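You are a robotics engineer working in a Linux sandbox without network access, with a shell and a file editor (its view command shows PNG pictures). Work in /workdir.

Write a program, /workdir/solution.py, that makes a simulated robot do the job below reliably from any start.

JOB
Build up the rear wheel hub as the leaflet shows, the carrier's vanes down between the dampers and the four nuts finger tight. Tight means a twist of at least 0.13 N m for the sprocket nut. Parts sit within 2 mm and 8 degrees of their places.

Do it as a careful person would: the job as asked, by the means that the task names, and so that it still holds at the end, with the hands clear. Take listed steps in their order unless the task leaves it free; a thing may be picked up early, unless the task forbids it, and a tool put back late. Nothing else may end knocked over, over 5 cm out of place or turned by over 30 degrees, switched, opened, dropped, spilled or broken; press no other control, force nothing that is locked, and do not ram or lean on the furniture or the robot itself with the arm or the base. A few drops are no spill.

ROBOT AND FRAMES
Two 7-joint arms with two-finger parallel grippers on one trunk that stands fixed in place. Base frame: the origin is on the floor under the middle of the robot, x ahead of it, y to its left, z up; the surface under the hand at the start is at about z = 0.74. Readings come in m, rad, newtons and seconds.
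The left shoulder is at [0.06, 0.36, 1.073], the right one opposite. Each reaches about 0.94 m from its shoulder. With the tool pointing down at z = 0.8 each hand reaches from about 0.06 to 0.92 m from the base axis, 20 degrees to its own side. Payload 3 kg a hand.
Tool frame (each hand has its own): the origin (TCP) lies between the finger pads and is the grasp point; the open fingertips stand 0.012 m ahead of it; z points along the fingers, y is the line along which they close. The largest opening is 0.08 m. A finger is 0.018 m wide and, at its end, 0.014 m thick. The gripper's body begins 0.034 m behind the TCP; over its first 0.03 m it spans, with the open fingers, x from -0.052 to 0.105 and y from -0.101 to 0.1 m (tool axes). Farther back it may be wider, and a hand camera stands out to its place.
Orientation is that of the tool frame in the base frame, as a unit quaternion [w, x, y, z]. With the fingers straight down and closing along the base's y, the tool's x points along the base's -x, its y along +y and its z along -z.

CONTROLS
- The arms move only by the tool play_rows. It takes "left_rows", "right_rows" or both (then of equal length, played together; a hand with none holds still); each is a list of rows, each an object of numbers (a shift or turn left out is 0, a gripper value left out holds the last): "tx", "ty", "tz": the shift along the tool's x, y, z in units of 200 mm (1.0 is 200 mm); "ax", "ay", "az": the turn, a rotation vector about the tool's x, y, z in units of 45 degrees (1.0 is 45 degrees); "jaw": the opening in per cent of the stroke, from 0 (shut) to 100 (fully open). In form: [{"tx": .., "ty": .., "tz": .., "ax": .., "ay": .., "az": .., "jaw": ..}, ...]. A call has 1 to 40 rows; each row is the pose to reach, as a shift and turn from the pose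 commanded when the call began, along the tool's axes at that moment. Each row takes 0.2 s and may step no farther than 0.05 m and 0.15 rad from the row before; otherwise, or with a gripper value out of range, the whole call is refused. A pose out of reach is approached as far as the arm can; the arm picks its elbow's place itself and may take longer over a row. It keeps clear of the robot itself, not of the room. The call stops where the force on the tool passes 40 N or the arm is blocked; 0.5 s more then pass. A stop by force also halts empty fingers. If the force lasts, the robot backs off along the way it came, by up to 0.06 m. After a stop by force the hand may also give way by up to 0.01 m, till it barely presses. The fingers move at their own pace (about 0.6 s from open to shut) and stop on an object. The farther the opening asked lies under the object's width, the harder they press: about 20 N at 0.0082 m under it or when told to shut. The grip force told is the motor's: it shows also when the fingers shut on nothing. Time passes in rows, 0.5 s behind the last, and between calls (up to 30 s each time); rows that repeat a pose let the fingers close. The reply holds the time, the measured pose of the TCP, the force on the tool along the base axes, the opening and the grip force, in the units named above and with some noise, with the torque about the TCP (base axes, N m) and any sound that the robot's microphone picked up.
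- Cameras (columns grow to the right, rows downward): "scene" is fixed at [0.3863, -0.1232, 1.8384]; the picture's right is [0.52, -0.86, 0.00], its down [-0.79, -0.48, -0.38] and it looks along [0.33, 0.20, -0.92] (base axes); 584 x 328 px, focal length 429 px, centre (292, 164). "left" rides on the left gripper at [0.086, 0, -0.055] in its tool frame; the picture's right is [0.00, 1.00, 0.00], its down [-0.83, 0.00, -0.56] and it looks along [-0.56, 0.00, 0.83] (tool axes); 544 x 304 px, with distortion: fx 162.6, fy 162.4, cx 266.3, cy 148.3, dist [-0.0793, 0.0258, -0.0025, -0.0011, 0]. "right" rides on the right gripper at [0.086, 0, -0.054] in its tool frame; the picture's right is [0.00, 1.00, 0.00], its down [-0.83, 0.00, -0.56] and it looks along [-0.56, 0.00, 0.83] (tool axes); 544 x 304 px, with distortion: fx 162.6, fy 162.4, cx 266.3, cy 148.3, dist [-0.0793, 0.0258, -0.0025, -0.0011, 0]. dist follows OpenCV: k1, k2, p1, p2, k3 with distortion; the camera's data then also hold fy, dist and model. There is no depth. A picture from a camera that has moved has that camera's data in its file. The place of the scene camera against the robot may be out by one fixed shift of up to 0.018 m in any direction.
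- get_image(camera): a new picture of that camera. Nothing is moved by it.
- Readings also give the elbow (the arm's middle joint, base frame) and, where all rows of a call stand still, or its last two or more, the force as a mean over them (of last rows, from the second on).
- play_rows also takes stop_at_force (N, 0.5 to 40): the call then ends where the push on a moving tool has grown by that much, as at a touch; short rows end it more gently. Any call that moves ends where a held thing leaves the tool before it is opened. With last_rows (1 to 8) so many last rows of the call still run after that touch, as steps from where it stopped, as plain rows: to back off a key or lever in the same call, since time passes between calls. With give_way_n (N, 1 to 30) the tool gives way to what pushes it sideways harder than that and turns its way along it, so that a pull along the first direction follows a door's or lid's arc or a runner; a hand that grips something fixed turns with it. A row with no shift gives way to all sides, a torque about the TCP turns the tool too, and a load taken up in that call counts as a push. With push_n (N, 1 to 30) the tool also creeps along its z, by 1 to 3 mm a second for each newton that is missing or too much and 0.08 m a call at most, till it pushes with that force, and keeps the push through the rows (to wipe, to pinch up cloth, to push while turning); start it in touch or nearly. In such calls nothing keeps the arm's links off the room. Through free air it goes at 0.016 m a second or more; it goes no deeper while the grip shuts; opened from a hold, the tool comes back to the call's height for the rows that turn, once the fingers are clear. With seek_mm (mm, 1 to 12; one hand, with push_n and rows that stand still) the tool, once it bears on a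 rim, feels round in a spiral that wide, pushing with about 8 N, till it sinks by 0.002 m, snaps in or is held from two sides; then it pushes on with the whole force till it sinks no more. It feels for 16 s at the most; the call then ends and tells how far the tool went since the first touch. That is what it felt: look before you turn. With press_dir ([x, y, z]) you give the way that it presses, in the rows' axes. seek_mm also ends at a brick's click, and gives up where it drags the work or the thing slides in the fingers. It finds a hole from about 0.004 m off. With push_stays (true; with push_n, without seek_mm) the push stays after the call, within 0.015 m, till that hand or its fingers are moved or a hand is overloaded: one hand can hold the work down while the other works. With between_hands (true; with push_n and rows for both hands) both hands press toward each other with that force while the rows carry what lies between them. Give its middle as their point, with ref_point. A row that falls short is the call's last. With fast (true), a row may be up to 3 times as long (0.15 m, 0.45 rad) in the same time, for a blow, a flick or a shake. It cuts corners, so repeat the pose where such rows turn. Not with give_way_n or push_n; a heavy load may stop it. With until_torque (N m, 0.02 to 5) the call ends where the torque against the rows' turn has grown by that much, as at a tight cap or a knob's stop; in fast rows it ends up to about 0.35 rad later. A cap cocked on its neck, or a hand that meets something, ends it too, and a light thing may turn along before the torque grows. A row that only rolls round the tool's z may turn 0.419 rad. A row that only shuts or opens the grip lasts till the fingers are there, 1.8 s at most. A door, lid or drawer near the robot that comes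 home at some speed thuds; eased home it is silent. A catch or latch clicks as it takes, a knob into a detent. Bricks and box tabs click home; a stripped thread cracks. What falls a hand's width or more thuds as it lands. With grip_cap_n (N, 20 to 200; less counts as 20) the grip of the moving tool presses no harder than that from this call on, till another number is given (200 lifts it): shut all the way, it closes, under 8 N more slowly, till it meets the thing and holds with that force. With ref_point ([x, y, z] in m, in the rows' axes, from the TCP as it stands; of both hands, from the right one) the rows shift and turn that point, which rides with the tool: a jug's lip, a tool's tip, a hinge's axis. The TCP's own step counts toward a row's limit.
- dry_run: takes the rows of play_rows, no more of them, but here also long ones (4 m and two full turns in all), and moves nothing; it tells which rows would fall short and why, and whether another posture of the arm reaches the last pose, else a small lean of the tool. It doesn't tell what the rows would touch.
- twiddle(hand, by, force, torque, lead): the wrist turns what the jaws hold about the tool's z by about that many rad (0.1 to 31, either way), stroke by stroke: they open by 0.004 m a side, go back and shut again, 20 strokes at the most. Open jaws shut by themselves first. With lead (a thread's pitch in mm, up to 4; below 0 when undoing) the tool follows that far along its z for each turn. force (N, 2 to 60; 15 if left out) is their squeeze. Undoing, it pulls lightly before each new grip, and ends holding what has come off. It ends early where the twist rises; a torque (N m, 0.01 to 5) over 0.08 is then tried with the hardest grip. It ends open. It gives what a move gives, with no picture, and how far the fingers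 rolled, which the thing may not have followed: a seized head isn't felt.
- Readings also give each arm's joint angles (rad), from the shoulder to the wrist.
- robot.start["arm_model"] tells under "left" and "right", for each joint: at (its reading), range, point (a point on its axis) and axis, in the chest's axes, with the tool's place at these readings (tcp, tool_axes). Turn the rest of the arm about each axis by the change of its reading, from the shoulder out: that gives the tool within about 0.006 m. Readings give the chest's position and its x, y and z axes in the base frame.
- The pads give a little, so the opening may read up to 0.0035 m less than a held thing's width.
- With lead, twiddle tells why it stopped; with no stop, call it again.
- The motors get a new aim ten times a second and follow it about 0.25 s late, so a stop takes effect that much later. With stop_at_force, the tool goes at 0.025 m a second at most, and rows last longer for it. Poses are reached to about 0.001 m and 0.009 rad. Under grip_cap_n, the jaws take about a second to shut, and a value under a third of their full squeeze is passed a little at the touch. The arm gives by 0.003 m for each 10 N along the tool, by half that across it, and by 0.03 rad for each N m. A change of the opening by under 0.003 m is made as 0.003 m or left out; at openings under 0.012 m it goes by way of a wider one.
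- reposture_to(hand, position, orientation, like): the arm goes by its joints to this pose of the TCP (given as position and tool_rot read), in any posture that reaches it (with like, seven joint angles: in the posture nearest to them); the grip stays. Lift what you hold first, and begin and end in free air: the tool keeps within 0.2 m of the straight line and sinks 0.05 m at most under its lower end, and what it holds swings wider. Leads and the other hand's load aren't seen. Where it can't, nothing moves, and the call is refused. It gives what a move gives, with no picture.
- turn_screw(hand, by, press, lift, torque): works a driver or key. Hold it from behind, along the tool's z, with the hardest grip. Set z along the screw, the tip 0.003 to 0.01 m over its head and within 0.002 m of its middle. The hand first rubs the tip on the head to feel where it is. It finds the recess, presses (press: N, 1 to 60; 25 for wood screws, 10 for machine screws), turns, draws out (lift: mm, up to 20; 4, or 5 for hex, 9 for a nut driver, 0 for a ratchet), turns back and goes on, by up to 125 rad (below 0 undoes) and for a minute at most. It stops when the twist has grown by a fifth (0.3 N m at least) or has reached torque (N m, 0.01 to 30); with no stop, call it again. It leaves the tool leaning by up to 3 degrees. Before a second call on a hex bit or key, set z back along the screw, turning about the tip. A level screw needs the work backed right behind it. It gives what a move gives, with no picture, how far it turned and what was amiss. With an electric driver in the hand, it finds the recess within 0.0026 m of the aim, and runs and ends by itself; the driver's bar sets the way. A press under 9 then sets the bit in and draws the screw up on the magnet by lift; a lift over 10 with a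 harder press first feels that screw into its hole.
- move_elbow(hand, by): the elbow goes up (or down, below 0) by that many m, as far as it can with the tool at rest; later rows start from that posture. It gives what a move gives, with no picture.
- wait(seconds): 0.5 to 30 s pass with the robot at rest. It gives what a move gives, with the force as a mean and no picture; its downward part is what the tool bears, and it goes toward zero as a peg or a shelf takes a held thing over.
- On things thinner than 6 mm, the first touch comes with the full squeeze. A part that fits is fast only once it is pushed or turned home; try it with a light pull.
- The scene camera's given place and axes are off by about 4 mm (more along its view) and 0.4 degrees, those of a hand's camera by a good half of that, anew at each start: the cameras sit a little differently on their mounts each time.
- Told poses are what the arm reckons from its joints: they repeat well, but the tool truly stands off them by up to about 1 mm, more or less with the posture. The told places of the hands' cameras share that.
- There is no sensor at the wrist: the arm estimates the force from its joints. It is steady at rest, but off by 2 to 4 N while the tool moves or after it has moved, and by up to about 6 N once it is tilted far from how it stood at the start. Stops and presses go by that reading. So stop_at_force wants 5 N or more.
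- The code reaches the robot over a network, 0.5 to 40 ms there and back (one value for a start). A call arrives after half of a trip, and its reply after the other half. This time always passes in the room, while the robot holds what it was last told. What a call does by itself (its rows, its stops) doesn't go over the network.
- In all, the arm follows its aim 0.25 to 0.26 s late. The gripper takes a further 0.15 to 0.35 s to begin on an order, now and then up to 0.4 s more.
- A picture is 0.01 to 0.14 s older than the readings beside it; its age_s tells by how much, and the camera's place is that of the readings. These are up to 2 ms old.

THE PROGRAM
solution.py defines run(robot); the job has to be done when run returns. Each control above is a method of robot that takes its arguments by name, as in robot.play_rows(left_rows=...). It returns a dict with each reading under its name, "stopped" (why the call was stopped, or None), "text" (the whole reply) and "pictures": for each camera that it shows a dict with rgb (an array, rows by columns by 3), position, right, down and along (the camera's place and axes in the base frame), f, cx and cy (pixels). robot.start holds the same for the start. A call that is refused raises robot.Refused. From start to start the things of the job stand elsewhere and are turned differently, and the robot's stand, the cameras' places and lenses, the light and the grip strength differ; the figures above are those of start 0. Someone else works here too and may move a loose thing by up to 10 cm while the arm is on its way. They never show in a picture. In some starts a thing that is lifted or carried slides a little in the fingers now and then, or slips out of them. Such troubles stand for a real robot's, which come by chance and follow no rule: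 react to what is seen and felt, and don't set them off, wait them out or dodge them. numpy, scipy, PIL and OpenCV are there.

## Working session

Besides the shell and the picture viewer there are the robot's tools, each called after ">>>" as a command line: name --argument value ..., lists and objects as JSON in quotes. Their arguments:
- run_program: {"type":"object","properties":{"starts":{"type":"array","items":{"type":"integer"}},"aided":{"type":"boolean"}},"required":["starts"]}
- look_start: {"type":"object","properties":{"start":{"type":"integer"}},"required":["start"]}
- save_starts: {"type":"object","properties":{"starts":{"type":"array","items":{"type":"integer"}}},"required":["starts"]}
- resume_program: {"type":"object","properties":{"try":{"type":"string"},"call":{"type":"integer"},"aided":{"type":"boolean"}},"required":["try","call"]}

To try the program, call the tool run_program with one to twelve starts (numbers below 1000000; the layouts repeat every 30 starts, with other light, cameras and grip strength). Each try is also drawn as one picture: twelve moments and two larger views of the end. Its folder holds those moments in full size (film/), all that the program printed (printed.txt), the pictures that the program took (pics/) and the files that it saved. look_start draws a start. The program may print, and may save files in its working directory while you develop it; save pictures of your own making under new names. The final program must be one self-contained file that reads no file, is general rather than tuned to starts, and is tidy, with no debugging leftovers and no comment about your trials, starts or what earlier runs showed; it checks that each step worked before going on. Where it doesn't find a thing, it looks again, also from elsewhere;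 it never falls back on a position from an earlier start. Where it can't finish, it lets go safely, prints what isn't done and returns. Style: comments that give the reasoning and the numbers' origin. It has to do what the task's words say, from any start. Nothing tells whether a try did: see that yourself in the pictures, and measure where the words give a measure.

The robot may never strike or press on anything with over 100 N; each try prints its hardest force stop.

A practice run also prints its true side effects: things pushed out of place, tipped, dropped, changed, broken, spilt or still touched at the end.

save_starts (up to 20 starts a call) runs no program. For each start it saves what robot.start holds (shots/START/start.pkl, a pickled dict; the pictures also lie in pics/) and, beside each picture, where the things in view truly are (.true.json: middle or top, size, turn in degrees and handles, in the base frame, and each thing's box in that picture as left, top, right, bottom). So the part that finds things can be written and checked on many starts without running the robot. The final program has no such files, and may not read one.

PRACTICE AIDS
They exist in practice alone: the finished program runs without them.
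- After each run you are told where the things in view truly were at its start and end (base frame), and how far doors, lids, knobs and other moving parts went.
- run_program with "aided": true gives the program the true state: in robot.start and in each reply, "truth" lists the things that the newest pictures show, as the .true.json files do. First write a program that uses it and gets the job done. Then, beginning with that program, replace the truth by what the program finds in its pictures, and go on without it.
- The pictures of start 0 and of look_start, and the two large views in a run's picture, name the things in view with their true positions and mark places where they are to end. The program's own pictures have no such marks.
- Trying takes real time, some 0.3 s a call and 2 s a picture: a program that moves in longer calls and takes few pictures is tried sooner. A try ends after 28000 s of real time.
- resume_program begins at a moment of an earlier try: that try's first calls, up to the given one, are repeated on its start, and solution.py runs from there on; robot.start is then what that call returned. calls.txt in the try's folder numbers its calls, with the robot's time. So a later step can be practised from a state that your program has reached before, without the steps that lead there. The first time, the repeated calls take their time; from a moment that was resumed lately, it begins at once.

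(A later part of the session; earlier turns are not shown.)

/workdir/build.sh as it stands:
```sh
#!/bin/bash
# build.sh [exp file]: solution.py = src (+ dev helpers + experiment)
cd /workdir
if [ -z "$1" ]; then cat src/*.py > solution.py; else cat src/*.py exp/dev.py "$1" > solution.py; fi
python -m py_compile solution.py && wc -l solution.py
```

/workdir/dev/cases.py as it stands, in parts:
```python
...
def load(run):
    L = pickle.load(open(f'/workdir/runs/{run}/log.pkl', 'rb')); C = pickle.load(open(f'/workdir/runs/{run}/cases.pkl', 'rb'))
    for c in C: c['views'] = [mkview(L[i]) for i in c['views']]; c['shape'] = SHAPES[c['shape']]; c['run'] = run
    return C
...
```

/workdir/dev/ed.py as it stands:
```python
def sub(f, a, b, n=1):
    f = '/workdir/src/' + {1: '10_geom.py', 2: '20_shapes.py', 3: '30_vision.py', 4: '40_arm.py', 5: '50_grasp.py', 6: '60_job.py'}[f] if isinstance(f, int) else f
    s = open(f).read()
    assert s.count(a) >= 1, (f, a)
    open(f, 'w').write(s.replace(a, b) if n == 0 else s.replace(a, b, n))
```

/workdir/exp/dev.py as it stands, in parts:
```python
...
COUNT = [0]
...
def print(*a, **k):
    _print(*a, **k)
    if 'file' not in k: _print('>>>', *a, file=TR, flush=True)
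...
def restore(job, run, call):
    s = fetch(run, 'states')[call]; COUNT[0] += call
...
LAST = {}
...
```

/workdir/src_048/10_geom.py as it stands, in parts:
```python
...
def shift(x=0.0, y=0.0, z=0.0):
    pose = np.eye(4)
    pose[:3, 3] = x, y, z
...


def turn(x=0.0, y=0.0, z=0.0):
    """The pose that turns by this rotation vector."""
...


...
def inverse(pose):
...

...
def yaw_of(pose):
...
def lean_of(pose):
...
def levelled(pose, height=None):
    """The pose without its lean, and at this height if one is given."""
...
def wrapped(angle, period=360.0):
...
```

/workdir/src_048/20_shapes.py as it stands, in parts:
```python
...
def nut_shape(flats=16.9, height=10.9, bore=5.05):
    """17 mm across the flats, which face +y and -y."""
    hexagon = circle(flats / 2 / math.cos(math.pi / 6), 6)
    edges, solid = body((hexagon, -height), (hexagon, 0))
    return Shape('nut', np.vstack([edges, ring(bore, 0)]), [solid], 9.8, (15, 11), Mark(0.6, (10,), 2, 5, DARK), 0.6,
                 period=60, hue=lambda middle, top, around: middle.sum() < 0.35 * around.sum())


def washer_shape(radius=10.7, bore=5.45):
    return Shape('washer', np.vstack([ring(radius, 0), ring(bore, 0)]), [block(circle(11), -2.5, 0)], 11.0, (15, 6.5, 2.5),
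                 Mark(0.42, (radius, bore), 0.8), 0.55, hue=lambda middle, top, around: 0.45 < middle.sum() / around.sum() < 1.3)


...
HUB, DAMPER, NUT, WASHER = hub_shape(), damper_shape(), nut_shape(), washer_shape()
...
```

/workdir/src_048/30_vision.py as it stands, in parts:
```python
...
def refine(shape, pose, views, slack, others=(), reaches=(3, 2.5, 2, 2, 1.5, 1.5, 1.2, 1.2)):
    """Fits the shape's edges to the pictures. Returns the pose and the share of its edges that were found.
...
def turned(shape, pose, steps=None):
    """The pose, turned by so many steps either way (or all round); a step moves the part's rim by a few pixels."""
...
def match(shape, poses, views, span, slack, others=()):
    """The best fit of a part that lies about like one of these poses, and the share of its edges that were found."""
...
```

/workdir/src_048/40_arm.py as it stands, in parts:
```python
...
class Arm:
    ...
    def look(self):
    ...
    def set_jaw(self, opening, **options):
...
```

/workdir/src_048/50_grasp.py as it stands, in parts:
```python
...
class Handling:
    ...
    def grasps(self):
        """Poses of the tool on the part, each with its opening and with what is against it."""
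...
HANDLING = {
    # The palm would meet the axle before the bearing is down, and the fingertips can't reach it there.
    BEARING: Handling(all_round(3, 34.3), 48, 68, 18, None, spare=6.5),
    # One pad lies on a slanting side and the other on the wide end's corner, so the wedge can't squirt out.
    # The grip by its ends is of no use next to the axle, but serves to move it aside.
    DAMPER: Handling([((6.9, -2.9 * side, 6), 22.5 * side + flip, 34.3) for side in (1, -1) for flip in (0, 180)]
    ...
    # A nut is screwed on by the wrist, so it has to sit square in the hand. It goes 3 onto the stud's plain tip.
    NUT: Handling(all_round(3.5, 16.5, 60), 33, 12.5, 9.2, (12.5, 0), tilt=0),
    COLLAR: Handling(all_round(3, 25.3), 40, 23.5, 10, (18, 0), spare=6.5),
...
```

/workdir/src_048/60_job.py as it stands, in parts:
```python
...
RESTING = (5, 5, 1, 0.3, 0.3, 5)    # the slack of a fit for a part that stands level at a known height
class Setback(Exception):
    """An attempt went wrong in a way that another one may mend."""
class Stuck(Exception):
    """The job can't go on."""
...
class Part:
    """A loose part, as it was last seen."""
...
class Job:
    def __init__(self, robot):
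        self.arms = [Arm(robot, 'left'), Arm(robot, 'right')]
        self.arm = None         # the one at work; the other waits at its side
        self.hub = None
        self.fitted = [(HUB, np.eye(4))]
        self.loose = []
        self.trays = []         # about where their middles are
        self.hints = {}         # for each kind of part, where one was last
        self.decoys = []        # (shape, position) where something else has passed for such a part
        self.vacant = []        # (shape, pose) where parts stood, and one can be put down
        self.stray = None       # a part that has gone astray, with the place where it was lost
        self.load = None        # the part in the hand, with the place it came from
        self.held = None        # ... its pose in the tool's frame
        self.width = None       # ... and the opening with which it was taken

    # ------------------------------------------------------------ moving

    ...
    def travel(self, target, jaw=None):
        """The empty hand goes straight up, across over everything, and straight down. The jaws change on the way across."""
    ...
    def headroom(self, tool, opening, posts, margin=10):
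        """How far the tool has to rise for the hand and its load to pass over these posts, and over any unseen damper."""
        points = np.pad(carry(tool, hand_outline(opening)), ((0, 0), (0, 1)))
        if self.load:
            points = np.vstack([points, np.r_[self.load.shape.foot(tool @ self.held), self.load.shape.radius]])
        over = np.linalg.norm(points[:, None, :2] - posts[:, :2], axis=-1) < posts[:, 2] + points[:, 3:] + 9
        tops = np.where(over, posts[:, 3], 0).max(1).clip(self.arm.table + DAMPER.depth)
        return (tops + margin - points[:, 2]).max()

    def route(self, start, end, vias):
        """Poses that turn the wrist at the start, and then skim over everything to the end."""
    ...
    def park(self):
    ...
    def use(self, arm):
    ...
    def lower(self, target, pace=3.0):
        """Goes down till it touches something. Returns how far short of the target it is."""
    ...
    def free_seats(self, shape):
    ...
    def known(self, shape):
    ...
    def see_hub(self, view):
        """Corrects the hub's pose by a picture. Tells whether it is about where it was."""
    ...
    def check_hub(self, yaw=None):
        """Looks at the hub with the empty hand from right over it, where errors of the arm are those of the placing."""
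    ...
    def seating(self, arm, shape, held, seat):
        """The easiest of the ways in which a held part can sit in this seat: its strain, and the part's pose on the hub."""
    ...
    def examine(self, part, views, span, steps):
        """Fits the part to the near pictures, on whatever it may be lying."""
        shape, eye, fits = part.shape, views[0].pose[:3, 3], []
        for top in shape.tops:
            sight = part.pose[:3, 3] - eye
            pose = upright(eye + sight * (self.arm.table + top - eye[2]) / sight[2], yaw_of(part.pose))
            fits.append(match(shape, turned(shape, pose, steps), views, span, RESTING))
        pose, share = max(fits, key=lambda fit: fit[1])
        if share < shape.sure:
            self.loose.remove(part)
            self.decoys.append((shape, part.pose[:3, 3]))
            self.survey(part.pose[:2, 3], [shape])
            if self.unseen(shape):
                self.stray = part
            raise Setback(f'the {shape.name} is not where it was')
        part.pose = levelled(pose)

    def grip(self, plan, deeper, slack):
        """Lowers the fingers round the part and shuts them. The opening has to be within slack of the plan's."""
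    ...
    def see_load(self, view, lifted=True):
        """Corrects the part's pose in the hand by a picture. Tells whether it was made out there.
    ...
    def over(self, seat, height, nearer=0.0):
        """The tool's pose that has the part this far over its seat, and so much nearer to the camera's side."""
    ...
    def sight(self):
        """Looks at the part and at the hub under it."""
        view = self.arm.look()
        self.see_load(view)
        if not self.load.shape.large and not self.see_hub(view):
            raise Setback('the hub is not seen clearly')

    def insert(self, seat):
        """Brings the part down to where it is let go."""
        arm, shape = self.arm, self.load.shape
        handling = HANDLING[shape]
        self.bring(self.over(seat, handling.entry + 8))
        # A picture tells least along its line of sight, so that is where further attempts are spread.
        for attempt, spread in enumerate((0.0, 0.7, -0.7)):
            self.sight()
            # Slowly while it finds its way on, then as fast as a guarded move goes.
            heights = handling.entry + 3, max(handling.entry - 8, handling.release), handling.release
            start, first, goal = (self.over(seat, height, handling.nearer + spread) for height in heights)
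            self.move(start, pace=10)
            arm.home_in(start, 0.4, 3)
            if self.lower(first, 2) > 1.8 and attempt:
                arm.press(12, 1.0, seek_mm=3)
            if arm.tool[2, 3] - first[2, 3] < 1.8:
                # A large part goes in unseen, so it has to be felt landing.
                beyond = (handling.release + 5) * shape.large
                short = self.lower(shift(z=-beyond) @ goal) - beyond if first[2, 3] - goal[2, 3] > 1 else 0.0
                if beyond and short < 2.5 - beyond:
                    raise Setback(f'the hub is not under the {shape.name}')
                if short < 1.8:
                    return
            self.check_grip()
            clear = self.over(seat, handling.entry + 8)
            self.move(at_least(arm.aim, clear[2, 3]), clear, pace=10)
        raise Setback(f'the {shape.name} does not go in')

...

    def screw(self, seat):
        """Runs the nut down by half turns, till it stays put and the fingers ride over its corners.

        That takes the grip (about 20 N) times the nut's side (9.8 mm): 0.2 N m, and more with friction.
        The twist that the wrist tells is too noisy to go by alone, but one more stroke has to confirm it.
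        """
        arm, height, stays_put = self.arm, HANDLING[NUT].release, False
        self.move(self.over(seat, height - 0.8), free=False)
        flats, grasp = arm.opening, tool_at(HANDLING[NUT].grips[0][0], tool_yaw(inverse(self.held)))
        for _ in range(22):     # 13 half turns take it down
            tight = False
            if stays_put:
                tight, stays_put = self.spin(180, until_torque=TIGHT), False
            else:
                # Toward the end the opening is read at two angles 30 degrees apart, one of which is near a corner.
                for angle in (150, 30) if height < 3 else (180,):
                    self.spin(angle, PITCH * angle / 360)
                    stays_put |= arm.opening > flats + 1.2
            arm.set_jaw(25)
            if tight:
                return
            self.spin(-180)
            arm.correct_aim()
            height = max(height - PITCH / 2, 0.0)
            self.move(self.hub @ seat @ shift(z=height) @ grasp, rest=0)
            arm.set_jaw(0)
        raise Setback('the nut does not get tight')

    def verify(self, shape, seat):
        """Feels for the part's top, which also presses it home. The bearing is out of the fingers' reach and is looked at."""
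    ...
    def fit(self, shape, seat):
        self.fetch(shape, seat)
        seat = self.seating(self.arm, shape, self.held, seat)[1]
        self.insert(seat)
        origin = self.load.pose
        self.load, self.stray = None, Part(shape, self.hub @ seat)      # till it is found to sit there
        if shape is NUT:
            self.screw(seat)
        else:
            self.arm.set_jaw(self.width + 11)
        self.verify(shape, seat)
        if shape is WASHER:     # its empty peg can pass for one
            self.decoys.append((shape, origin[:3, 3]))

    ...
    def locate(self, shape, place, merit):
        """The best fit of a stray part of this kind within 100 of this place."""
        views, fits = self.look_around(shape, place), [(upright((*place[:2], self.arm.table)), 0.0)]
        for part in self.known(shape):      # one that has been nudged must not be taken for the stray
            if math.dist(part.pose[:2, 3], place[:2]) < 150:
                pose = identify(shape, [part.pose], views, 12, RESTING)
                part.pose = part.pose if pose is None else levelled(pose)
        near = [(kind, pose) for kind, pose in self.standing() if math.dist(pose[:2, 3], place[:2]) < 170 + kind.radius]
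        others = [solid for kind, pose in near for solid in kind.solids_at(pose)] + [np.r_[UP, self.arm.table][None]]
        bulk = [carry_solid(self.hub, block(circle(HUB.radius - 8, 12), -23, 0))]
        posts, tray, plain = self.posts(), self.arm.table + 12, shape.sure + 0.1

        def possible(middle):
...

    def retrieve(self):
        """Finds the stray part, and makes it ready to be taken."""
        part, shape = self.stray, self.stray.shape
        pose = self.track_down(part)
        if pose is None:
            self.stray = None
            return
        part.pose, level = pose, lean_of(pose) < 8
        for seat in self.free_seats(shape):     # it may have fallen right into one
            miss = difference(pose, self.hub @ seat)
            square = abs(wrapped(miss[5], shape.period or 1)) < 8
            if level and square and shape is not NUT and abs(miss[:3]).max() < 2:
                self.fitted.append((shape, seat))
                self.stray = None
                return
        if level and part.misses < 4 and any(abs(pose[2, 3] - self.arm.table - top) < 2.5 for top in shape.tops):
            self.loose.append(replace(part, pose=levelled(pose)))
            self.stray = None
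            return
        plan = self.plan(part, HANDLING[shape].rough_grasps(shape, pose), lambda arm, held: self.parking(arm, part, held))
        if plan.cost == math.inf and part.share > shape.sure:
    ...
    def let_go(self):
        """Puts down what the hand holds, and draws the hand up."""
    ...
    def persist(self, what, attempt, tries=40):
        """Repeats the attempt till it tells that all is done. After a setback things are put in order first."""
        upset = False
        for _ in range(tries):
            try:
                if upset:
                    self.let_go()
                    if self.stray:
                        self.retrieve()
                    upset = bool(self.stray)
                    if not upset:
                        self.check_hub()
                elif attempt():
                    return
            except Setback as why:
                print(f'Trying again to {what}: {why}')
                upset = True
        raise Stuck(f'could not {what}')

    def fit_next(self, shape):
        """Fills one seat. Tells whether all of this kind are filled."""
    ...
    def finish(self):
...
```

```bash
cd /workdir/dev; cat > e_.py <<'E'
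from ed import sub
sub(2, "9.8, (15, 11), Mark", "9.8, (14.8, 11), Mark")
sub(2, "11.0, (15, 6.5, 2.5),", "11.0, (14.6, 6.4, 2.5),")
sub(5, "33, 12.5, 9.2, (12.5, 0), tilt=0)", "33, 12.5, 9.2, (13.5, 0), tilt=0)")
sub(6, """            fits.append(match(shape, turned(shape, pose, steps), views, span, RESTING))
        pose, share = max(fits, key=lambda fit: fit[1])
""", """            fits.append((*match(shape, turned(shape, pose, steps), views, span, RESTING), self.arm.table + top))
        pose, share, height = max(fits, key=lambda fit: fit[1])
""")
sub(6, """            raise Setback(f'the {shape.name} is not where it was')
        part.pose = levelled(pose)
""", """            raise Setback(f'the {shape.name} is not where it was')
        # Its height is better known from the table's than from the pictures, and settles its place along the line of sight.
        part.pose = levelled(refine(shape, levelled(pose, height), views, (5, 5, 0.3, 0.3, 0.3, 5))[0])
""")
sub(6, """        \"\"\"Looks at the part and at the hub under it.\"\"\"
        view = self.arm.look()
        self.see_load(view)
        if not self.load.shape.large and not self.see_hub(view):
            raise Setback('the hub is not seen clearly')
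""", """        \"\"\"Looks at the part and at the hub under it. Tells whether the part was made out.\"\"\"
        view = self.arm.look()
        seen = self.see_load(view)
        if not self.load.shape.large and not self.see_hub(view):
            raise Setback('the hub is not seen clearly')
        return seen
""")
sub(6, """            self.sight()
""", """            # A washer that has met the stud's top may have tipped between the pads; under a firm push it would.
            if not self.sight() and attempt and shape is WASHER:
                raise Setback('the washer has tipped in the fingers')
""")
sub(6, "            if self.lower(first, 2) > 1.8 and attempt:\n", "            if self.lower(first, 2) > 1.8 and attempt and shape is not WASHER:\n")
sub(6, "    def screw(self, seat):\n", "    def screw(self, seat, height):\n")
sub(6, "        arm, height, stays_put = self.arm, HANDLING[NUT].release, False\n", "        arm, stays_put = self.arm, False\n")
sub(6, """            if tight:
                return
""", """            if tight:       # the twist may have moved the hub, and the fingers with it
                self.hub = shift(*(arm.tool - self.hub @ seat)[:2, 3]) @ self.hub
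                return
""")
sub(6, "            self.screw(seat)\n", "            self.screw(seat, HANDLING[NUT].release)\n")
sub(6, """        for part in self.known(shape):      # one that has been nudged must not be taken for the stray
""", """        # What has been nudged meanwhile is put right first, so that it isn't taken for the stray.
        if math.dist(self.hub[:2, 3], place[:2]) < HUB.radius and not shape.large:
            self.see_hub(views[1])
        for part in self.known(shape):
""")
sub(6, """    def retrieve(self):
""", """    def screw_on(self, seat, pose):
        \"\"\"Goes on with a nut that is found on its stud; pulling at it would only drag the hub.\"\"\"
        lying = inverse(self.hub @ seat) @ pose
        seat, height = seat @ turn(z=yaw_of(lying)), max(lying[2, 3], 0.0)
        self.held = inverse(HANDLING[NUT].grasps()[0][0])
        self.use(min(self.arms, key=lambda arm: self.seating(arm, NUT, self.held, seat)[0]))
        self.check_hub()
        seat = self.seating(self.arm, NUT, self.held, seat)[1]
        self.travel(self.over(seat, height + 20), 27)
        if self.lower(self.over(seat, height)) > 2:
            raise Setback('the fingers met something by the nut')
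        self.arm.set_jaw(0)
        self.screw(seat, height)
        self.verify(NUT, seat)

    def retrieve(self):
""")
sub(6, """            square = abs(wrapped(miss[5], shape.period or 1)) < 8
            if level and square and shape is not NUT and abs(miss[:3]).max() < 2:
""", """            if shape is NUT and lean_of(pose) < 20 and math.hypot(*miss[:2]) < 4 and miss[2] < HANDLING[NUT].release + 2:
                return self.screw_on(seat, pose)
            if level and abs(wrapped(miss[5], shape.period or 1)) < 8 and abs(miss[:3]).max() < 2:
""")
sub(6, """        self.width = None       # ... and the opening with which it was taken
""", """        self.width = None       # ... and the opening with which it was taken
        self.jolts = 0          # how often the arm's own force limit has stopped it
""")
sub(6, """                print(f'Trying again to {what}: {why}')
                upset = True
""", """                self.jolts += 'passed its limit' in str(why)
                if self.jolts > 8:
                    raise Stuck('something does not give, and is not to be forced') from why
                print(f'Trying again to {what}: {why}')
                upset = True
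""")
sub(6, """        if self.load:
            self.let_go()
        self.use(self.arm)
        self.park()
""", """        try:
            if self.load:
                self.let_go()
        finally:
            self.use(self.arm)
            self.park()
""")
E
python e_.py; cd ..
cat > exp/nutback.py <<'E'


def body_(robot):
    """From the moment where a seated nut was felt too high; then the next nut is left half way down, and one on the stud's tip."""
    job = Job(robot); restore(job, '049_start77', 405); COUNT[0] += 102
    job.loose = [p for p in job.loose if not (p.shape is NUT and abs(p.pose[1, 3] - 155) < 15)]
    seat = job.free_seats(NUT)[0]; job.stray = Part(NUT, job.hub @ seat); job.use(job.arms[0])
    first = [True]; stops = [12, 0]
    screw, spin = job.screw, job.spin
    def broken(seat, height):
        if sys._getframe(1).f_code.co_name == 'fit' and stops:
            left = [stops.pop(0)]
            def counted(*a, **k):
                left[0] -= 1
                if left[0] < 0: job.spin = spin; raise Setback('STAGED stop')
                return spin(*a, **k)
            job.spin = counted
        return screw(seat, height)
    job.screw = broken
    def attempt():
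        if first: first.pop(); raise Setback('STAGED not in its seat')
        return job.fit_next(NUT)
    job.persist('fit a nut', attempt)
    job.finish()
E
./build.sh exp/nutback.py
```

```text
1796 solution.py
```

>>> resume_program --try "049_start77" --call 507

```text
start 77: the program ran to its end; ended at 1533 s after 390 calls; force stops 0; side effects: none; picture: runs/050_start77/film.png
truly, at the start (base frame, m): rear wheel hub middle [0.83, -0.02, 0.803], turned -94.0 degrees; wheel bearing middle [0.669, -0.395, 0.751], turned 14.0 degrees; rubber damper middle [0.643, 0.362, 0.756], turned -122.0 degrees; rubber damper middle [0.627, 0.279, 0.756], turned -6.0 degrees; rubber damper middle [0.627, 0.211, 0.756], turned 7.0 degrees; rubber damper middle [0.643, 0.126, 0.756], turned 130.0 degrees; rubber damper middle [0.695, 0.347, 0.756], turned 0.0 degrees; rubber damper middle [0.695, 0.279, 0.756], turned -6.0 degrees; rubber damper middle [0.677, 0.218, 0.756], turned 14.0 degrees; rubber damper middle [0.695, 0.143, 0.756], turned -2.0 degrees; sprocket carrier middle [0.656, -0.236, 0.767], turned -90.0 degrees; gold sprocket middle [0.786, -0.367, 0.767], turned -90.0 degrees; steel washer middle [0.825, 0.335, 0.753], turned -90.0 degrees; steel washer middle [0.825, 0.275, 0.753], turned -90.0 degrees; steel washer middle [0.825, 0.215, 0.753], turned -90.0 degrees; steel washer middle [0.825, 0.155, 0.753], turned -90.0 degrees
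truly, at the end (base frame, m): rear wheel hub middle [0.641, -0.023, 0.803], turned -94.0 degrees; rubber damper middle [0.654, -0.066, 0.804], turned -72.0 degrees; rubber damper middle [0.598, -0.036, 0.804], turned -162.0 degrees; rubber damper middle [0.621, -0.063, 0.804], turned -117.0 degrees; sprocket carrier middle [0.641, -0.023, 0.823], turned -94.0 degrees; gold sprocket middle [0.642, -0.022, 0.827], turned -4.0 degrees; steel washer middle [0.695, -0.026, 0.831], turned -123.0 degrees; steel washer middle [0.645, 0.032, 0.831], turned -125.0 degrees; steel washer middle [0.587, -0.018, 0.831], turned -100.0 degrees; steel washer middle [0.637, -0.076, 0.831], turned -102.0 degrees; blue axle collar middle [0.82, -0.21, 0.751], turned -90.0 degrees; sprocket nut middle [0.645, 0.031, 0.838], turned -88.0 degrees; sprocket nut middle [0.587, -0.019, 0.838], turned -117.0 degrees; sprocket nut middle [0.637, -0.077, 0.838], turned -87.0 degrees; sprocket nut middle [0.695, -0.027, 0.838], turned -118.0 degrees; beige sprocket tray middle [0.73, -0.31, 0.755], turned -90.0 degrees
Trying again to fit a nut: STAGED not in its seat
Trying again to fit a nut: STAGED stop
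Trying again to fit a nut: STAGED stop
real 1487 s, sim 1533 s, 897 calls, 35 looks
```

```bash
cd /workdir; uptime; grep -E '>>>|== fit|tumbled|feel ->|torque grew' runs/050_start77/trace.txt | cut -c1-170; cp -r src src_050; cat > exp/capped.py <<'E'


_locate = Job.locate
def locate(self, *a):
    if LAST.get('clock', 0) > 2800: raise Stuck('time limit of the experiment')
    return _locate(self, *a)
Job.locate = locate
E
./build.sh exp/capped.py
```

```text
 00:09:07 up 17:45,  0 users,  load average: 0.00, 0.05, 0.07
>>> Trying again to fit a nut: STAGED not in its seat
   fit#12 nut tumbled 0 [695. -29. 838.] -> [694.4 -29.3 837.7] lean 2 q 0.64
   fit#24 nut tumbled 0 [695. -29. 844.] -> [694.4 -29.2 838. ] lean 5 q 0.61
   fit#36 nut tumbled 0 [695. -29. 851.] -> [694.1 -28.5 848.5] lean 87 q 0.23
   fit#37 nut tumbled 0 [640. -24. 844.] -> [639.9 -23.8 846.8] lean 0 q 0.00
   fit#47 nut tumbled 0 [632. -76. 808.] -> [627.2 -81.5 811.5] lean 67 q 0.00
   fit#53 nut tumbled 0 [630. -66. 826.] -> [634.3 -75.5 827.3] lean 64 q 0.12
   fit#60 nut tumbled 0 [644. -10. 811.] -> [646.4  -7.3 811.4] lean 90 q 0.00
   fit#62 nut tumbled 0 [718.  42. 748.] -> [717.9  39.8 745.9] lean 0 q 0.00
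   fit#63 nut tumbled 0 [640. -24. 844.] -> [639.9 -23.8 846.8] lean 0 q 0.00
   fit#71 nut tumbled 0 [630. -78. 811.] -> [629.9 -77.8 808.9] lean 90 q 0.00
   fit#73 nut tumbled 0 [718.  42. 748.] -> [717.9  39.8 745.9] lean 0 q 0.00
   fit#84 nut tumbled 0 [646. -12. 859.] -> [643.9 -16.4 864. ] lean 68 q 0.21
   fit#95 nut tumbled 0 [640. -36. 853.] -> [634.  -30.1 860.3] lean 60 q 0.06
   fit#107 nut tumbled 4 [694. -29. 838.] -> [694.4 -29.3 837.5] lean 2 q 0.69
  r c553 t975.3 n8 [694.3 -28.4 847.1] y150.2 err [-0.2 -0.1 -0. ] F [-2.3 -1.5  1.3] op 16.6/28 {'until_torque': 0.16} stopped in row 2 (right hand): the torque grew by 
   feel -> -0.10
== fit nut [ 0. 54. 37.] call 561 real 859 loose hub0 bea0 dam0 car0 spr0 was2 nut3 col1
>>> Trying again to fit a nut: STAGED stop
   fit#131 nut tumbled 14 [646.  31. 839.] -> [645.5  30.3 843.4] lean 1 q 0.76
   fit#143 nut tumbled 14 [646.  31. 845.] -> [645.5  30.3 843.4] lean 2 q 0.76
   fit#155 nut tumbled 14 [646.  31. 851.] -> [645.5  30.3 843.4] lean 2 q 0.76
  l c670 t1170.9 n8 [646.1  30.  848.1] y-1.4 err [-0.2 -1.2  0.2] F [-0.8 -1.7 -0.7] op 16.8/28 {'until_torque': 0.16} stopped in row 3 (left hand): the torque grew by t
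   feel -> 0.00
== fit nut [-54.   0.  37.] call 678 real 1073 loose hub0 bea0 dam0 car0 spr0 was2 nut2 col1
>>> Trying again to fit a nut: STAGED stop
   fit#179 nut tumbled 24 [586. -16. 838.] -> [586.5 -18.3 846.7] lean 1 q 0.77
   fit#191 nut tumbled 24 [586. -16. 844.] -> [586.5 -18.3 846.7] lean 0 q 0.78
   fit#203 nut tumbled 24 [586. -16. 851.] -> [586.5 -18.3 846.7] lean 0 q 0.78
  l c790 t1379.6 n8 [586.2 -18.4 847.3] y-40.9 err [-0.7 -1.  -0.6] F [-1.7 -0.3  0.4] op 18.0/28 {'until_torque': 0.16} stopped in row 3 (left hand): the torque grew by 
   feel -> -0.10
== fit nut [ -0. -54.  37.] call 798 real 1313 loose hub0 bea0 dam0 car0 spr0 was2 nut1 col1
  l c890 t1519.0 n8 [636.5 -77.3 848.2] y-3.8 err [ 0.8 -0.4  0.3] F [-1.2 -1.8  0.3] op 17.2/28 {'until_torque': 0.16} stopped in row 3 (left hand): the torque grew by t
   feel -> -0.10
>>> real 1487 s, sim 1533 s, 897 calls, 35 looks
1779 solution.py
```

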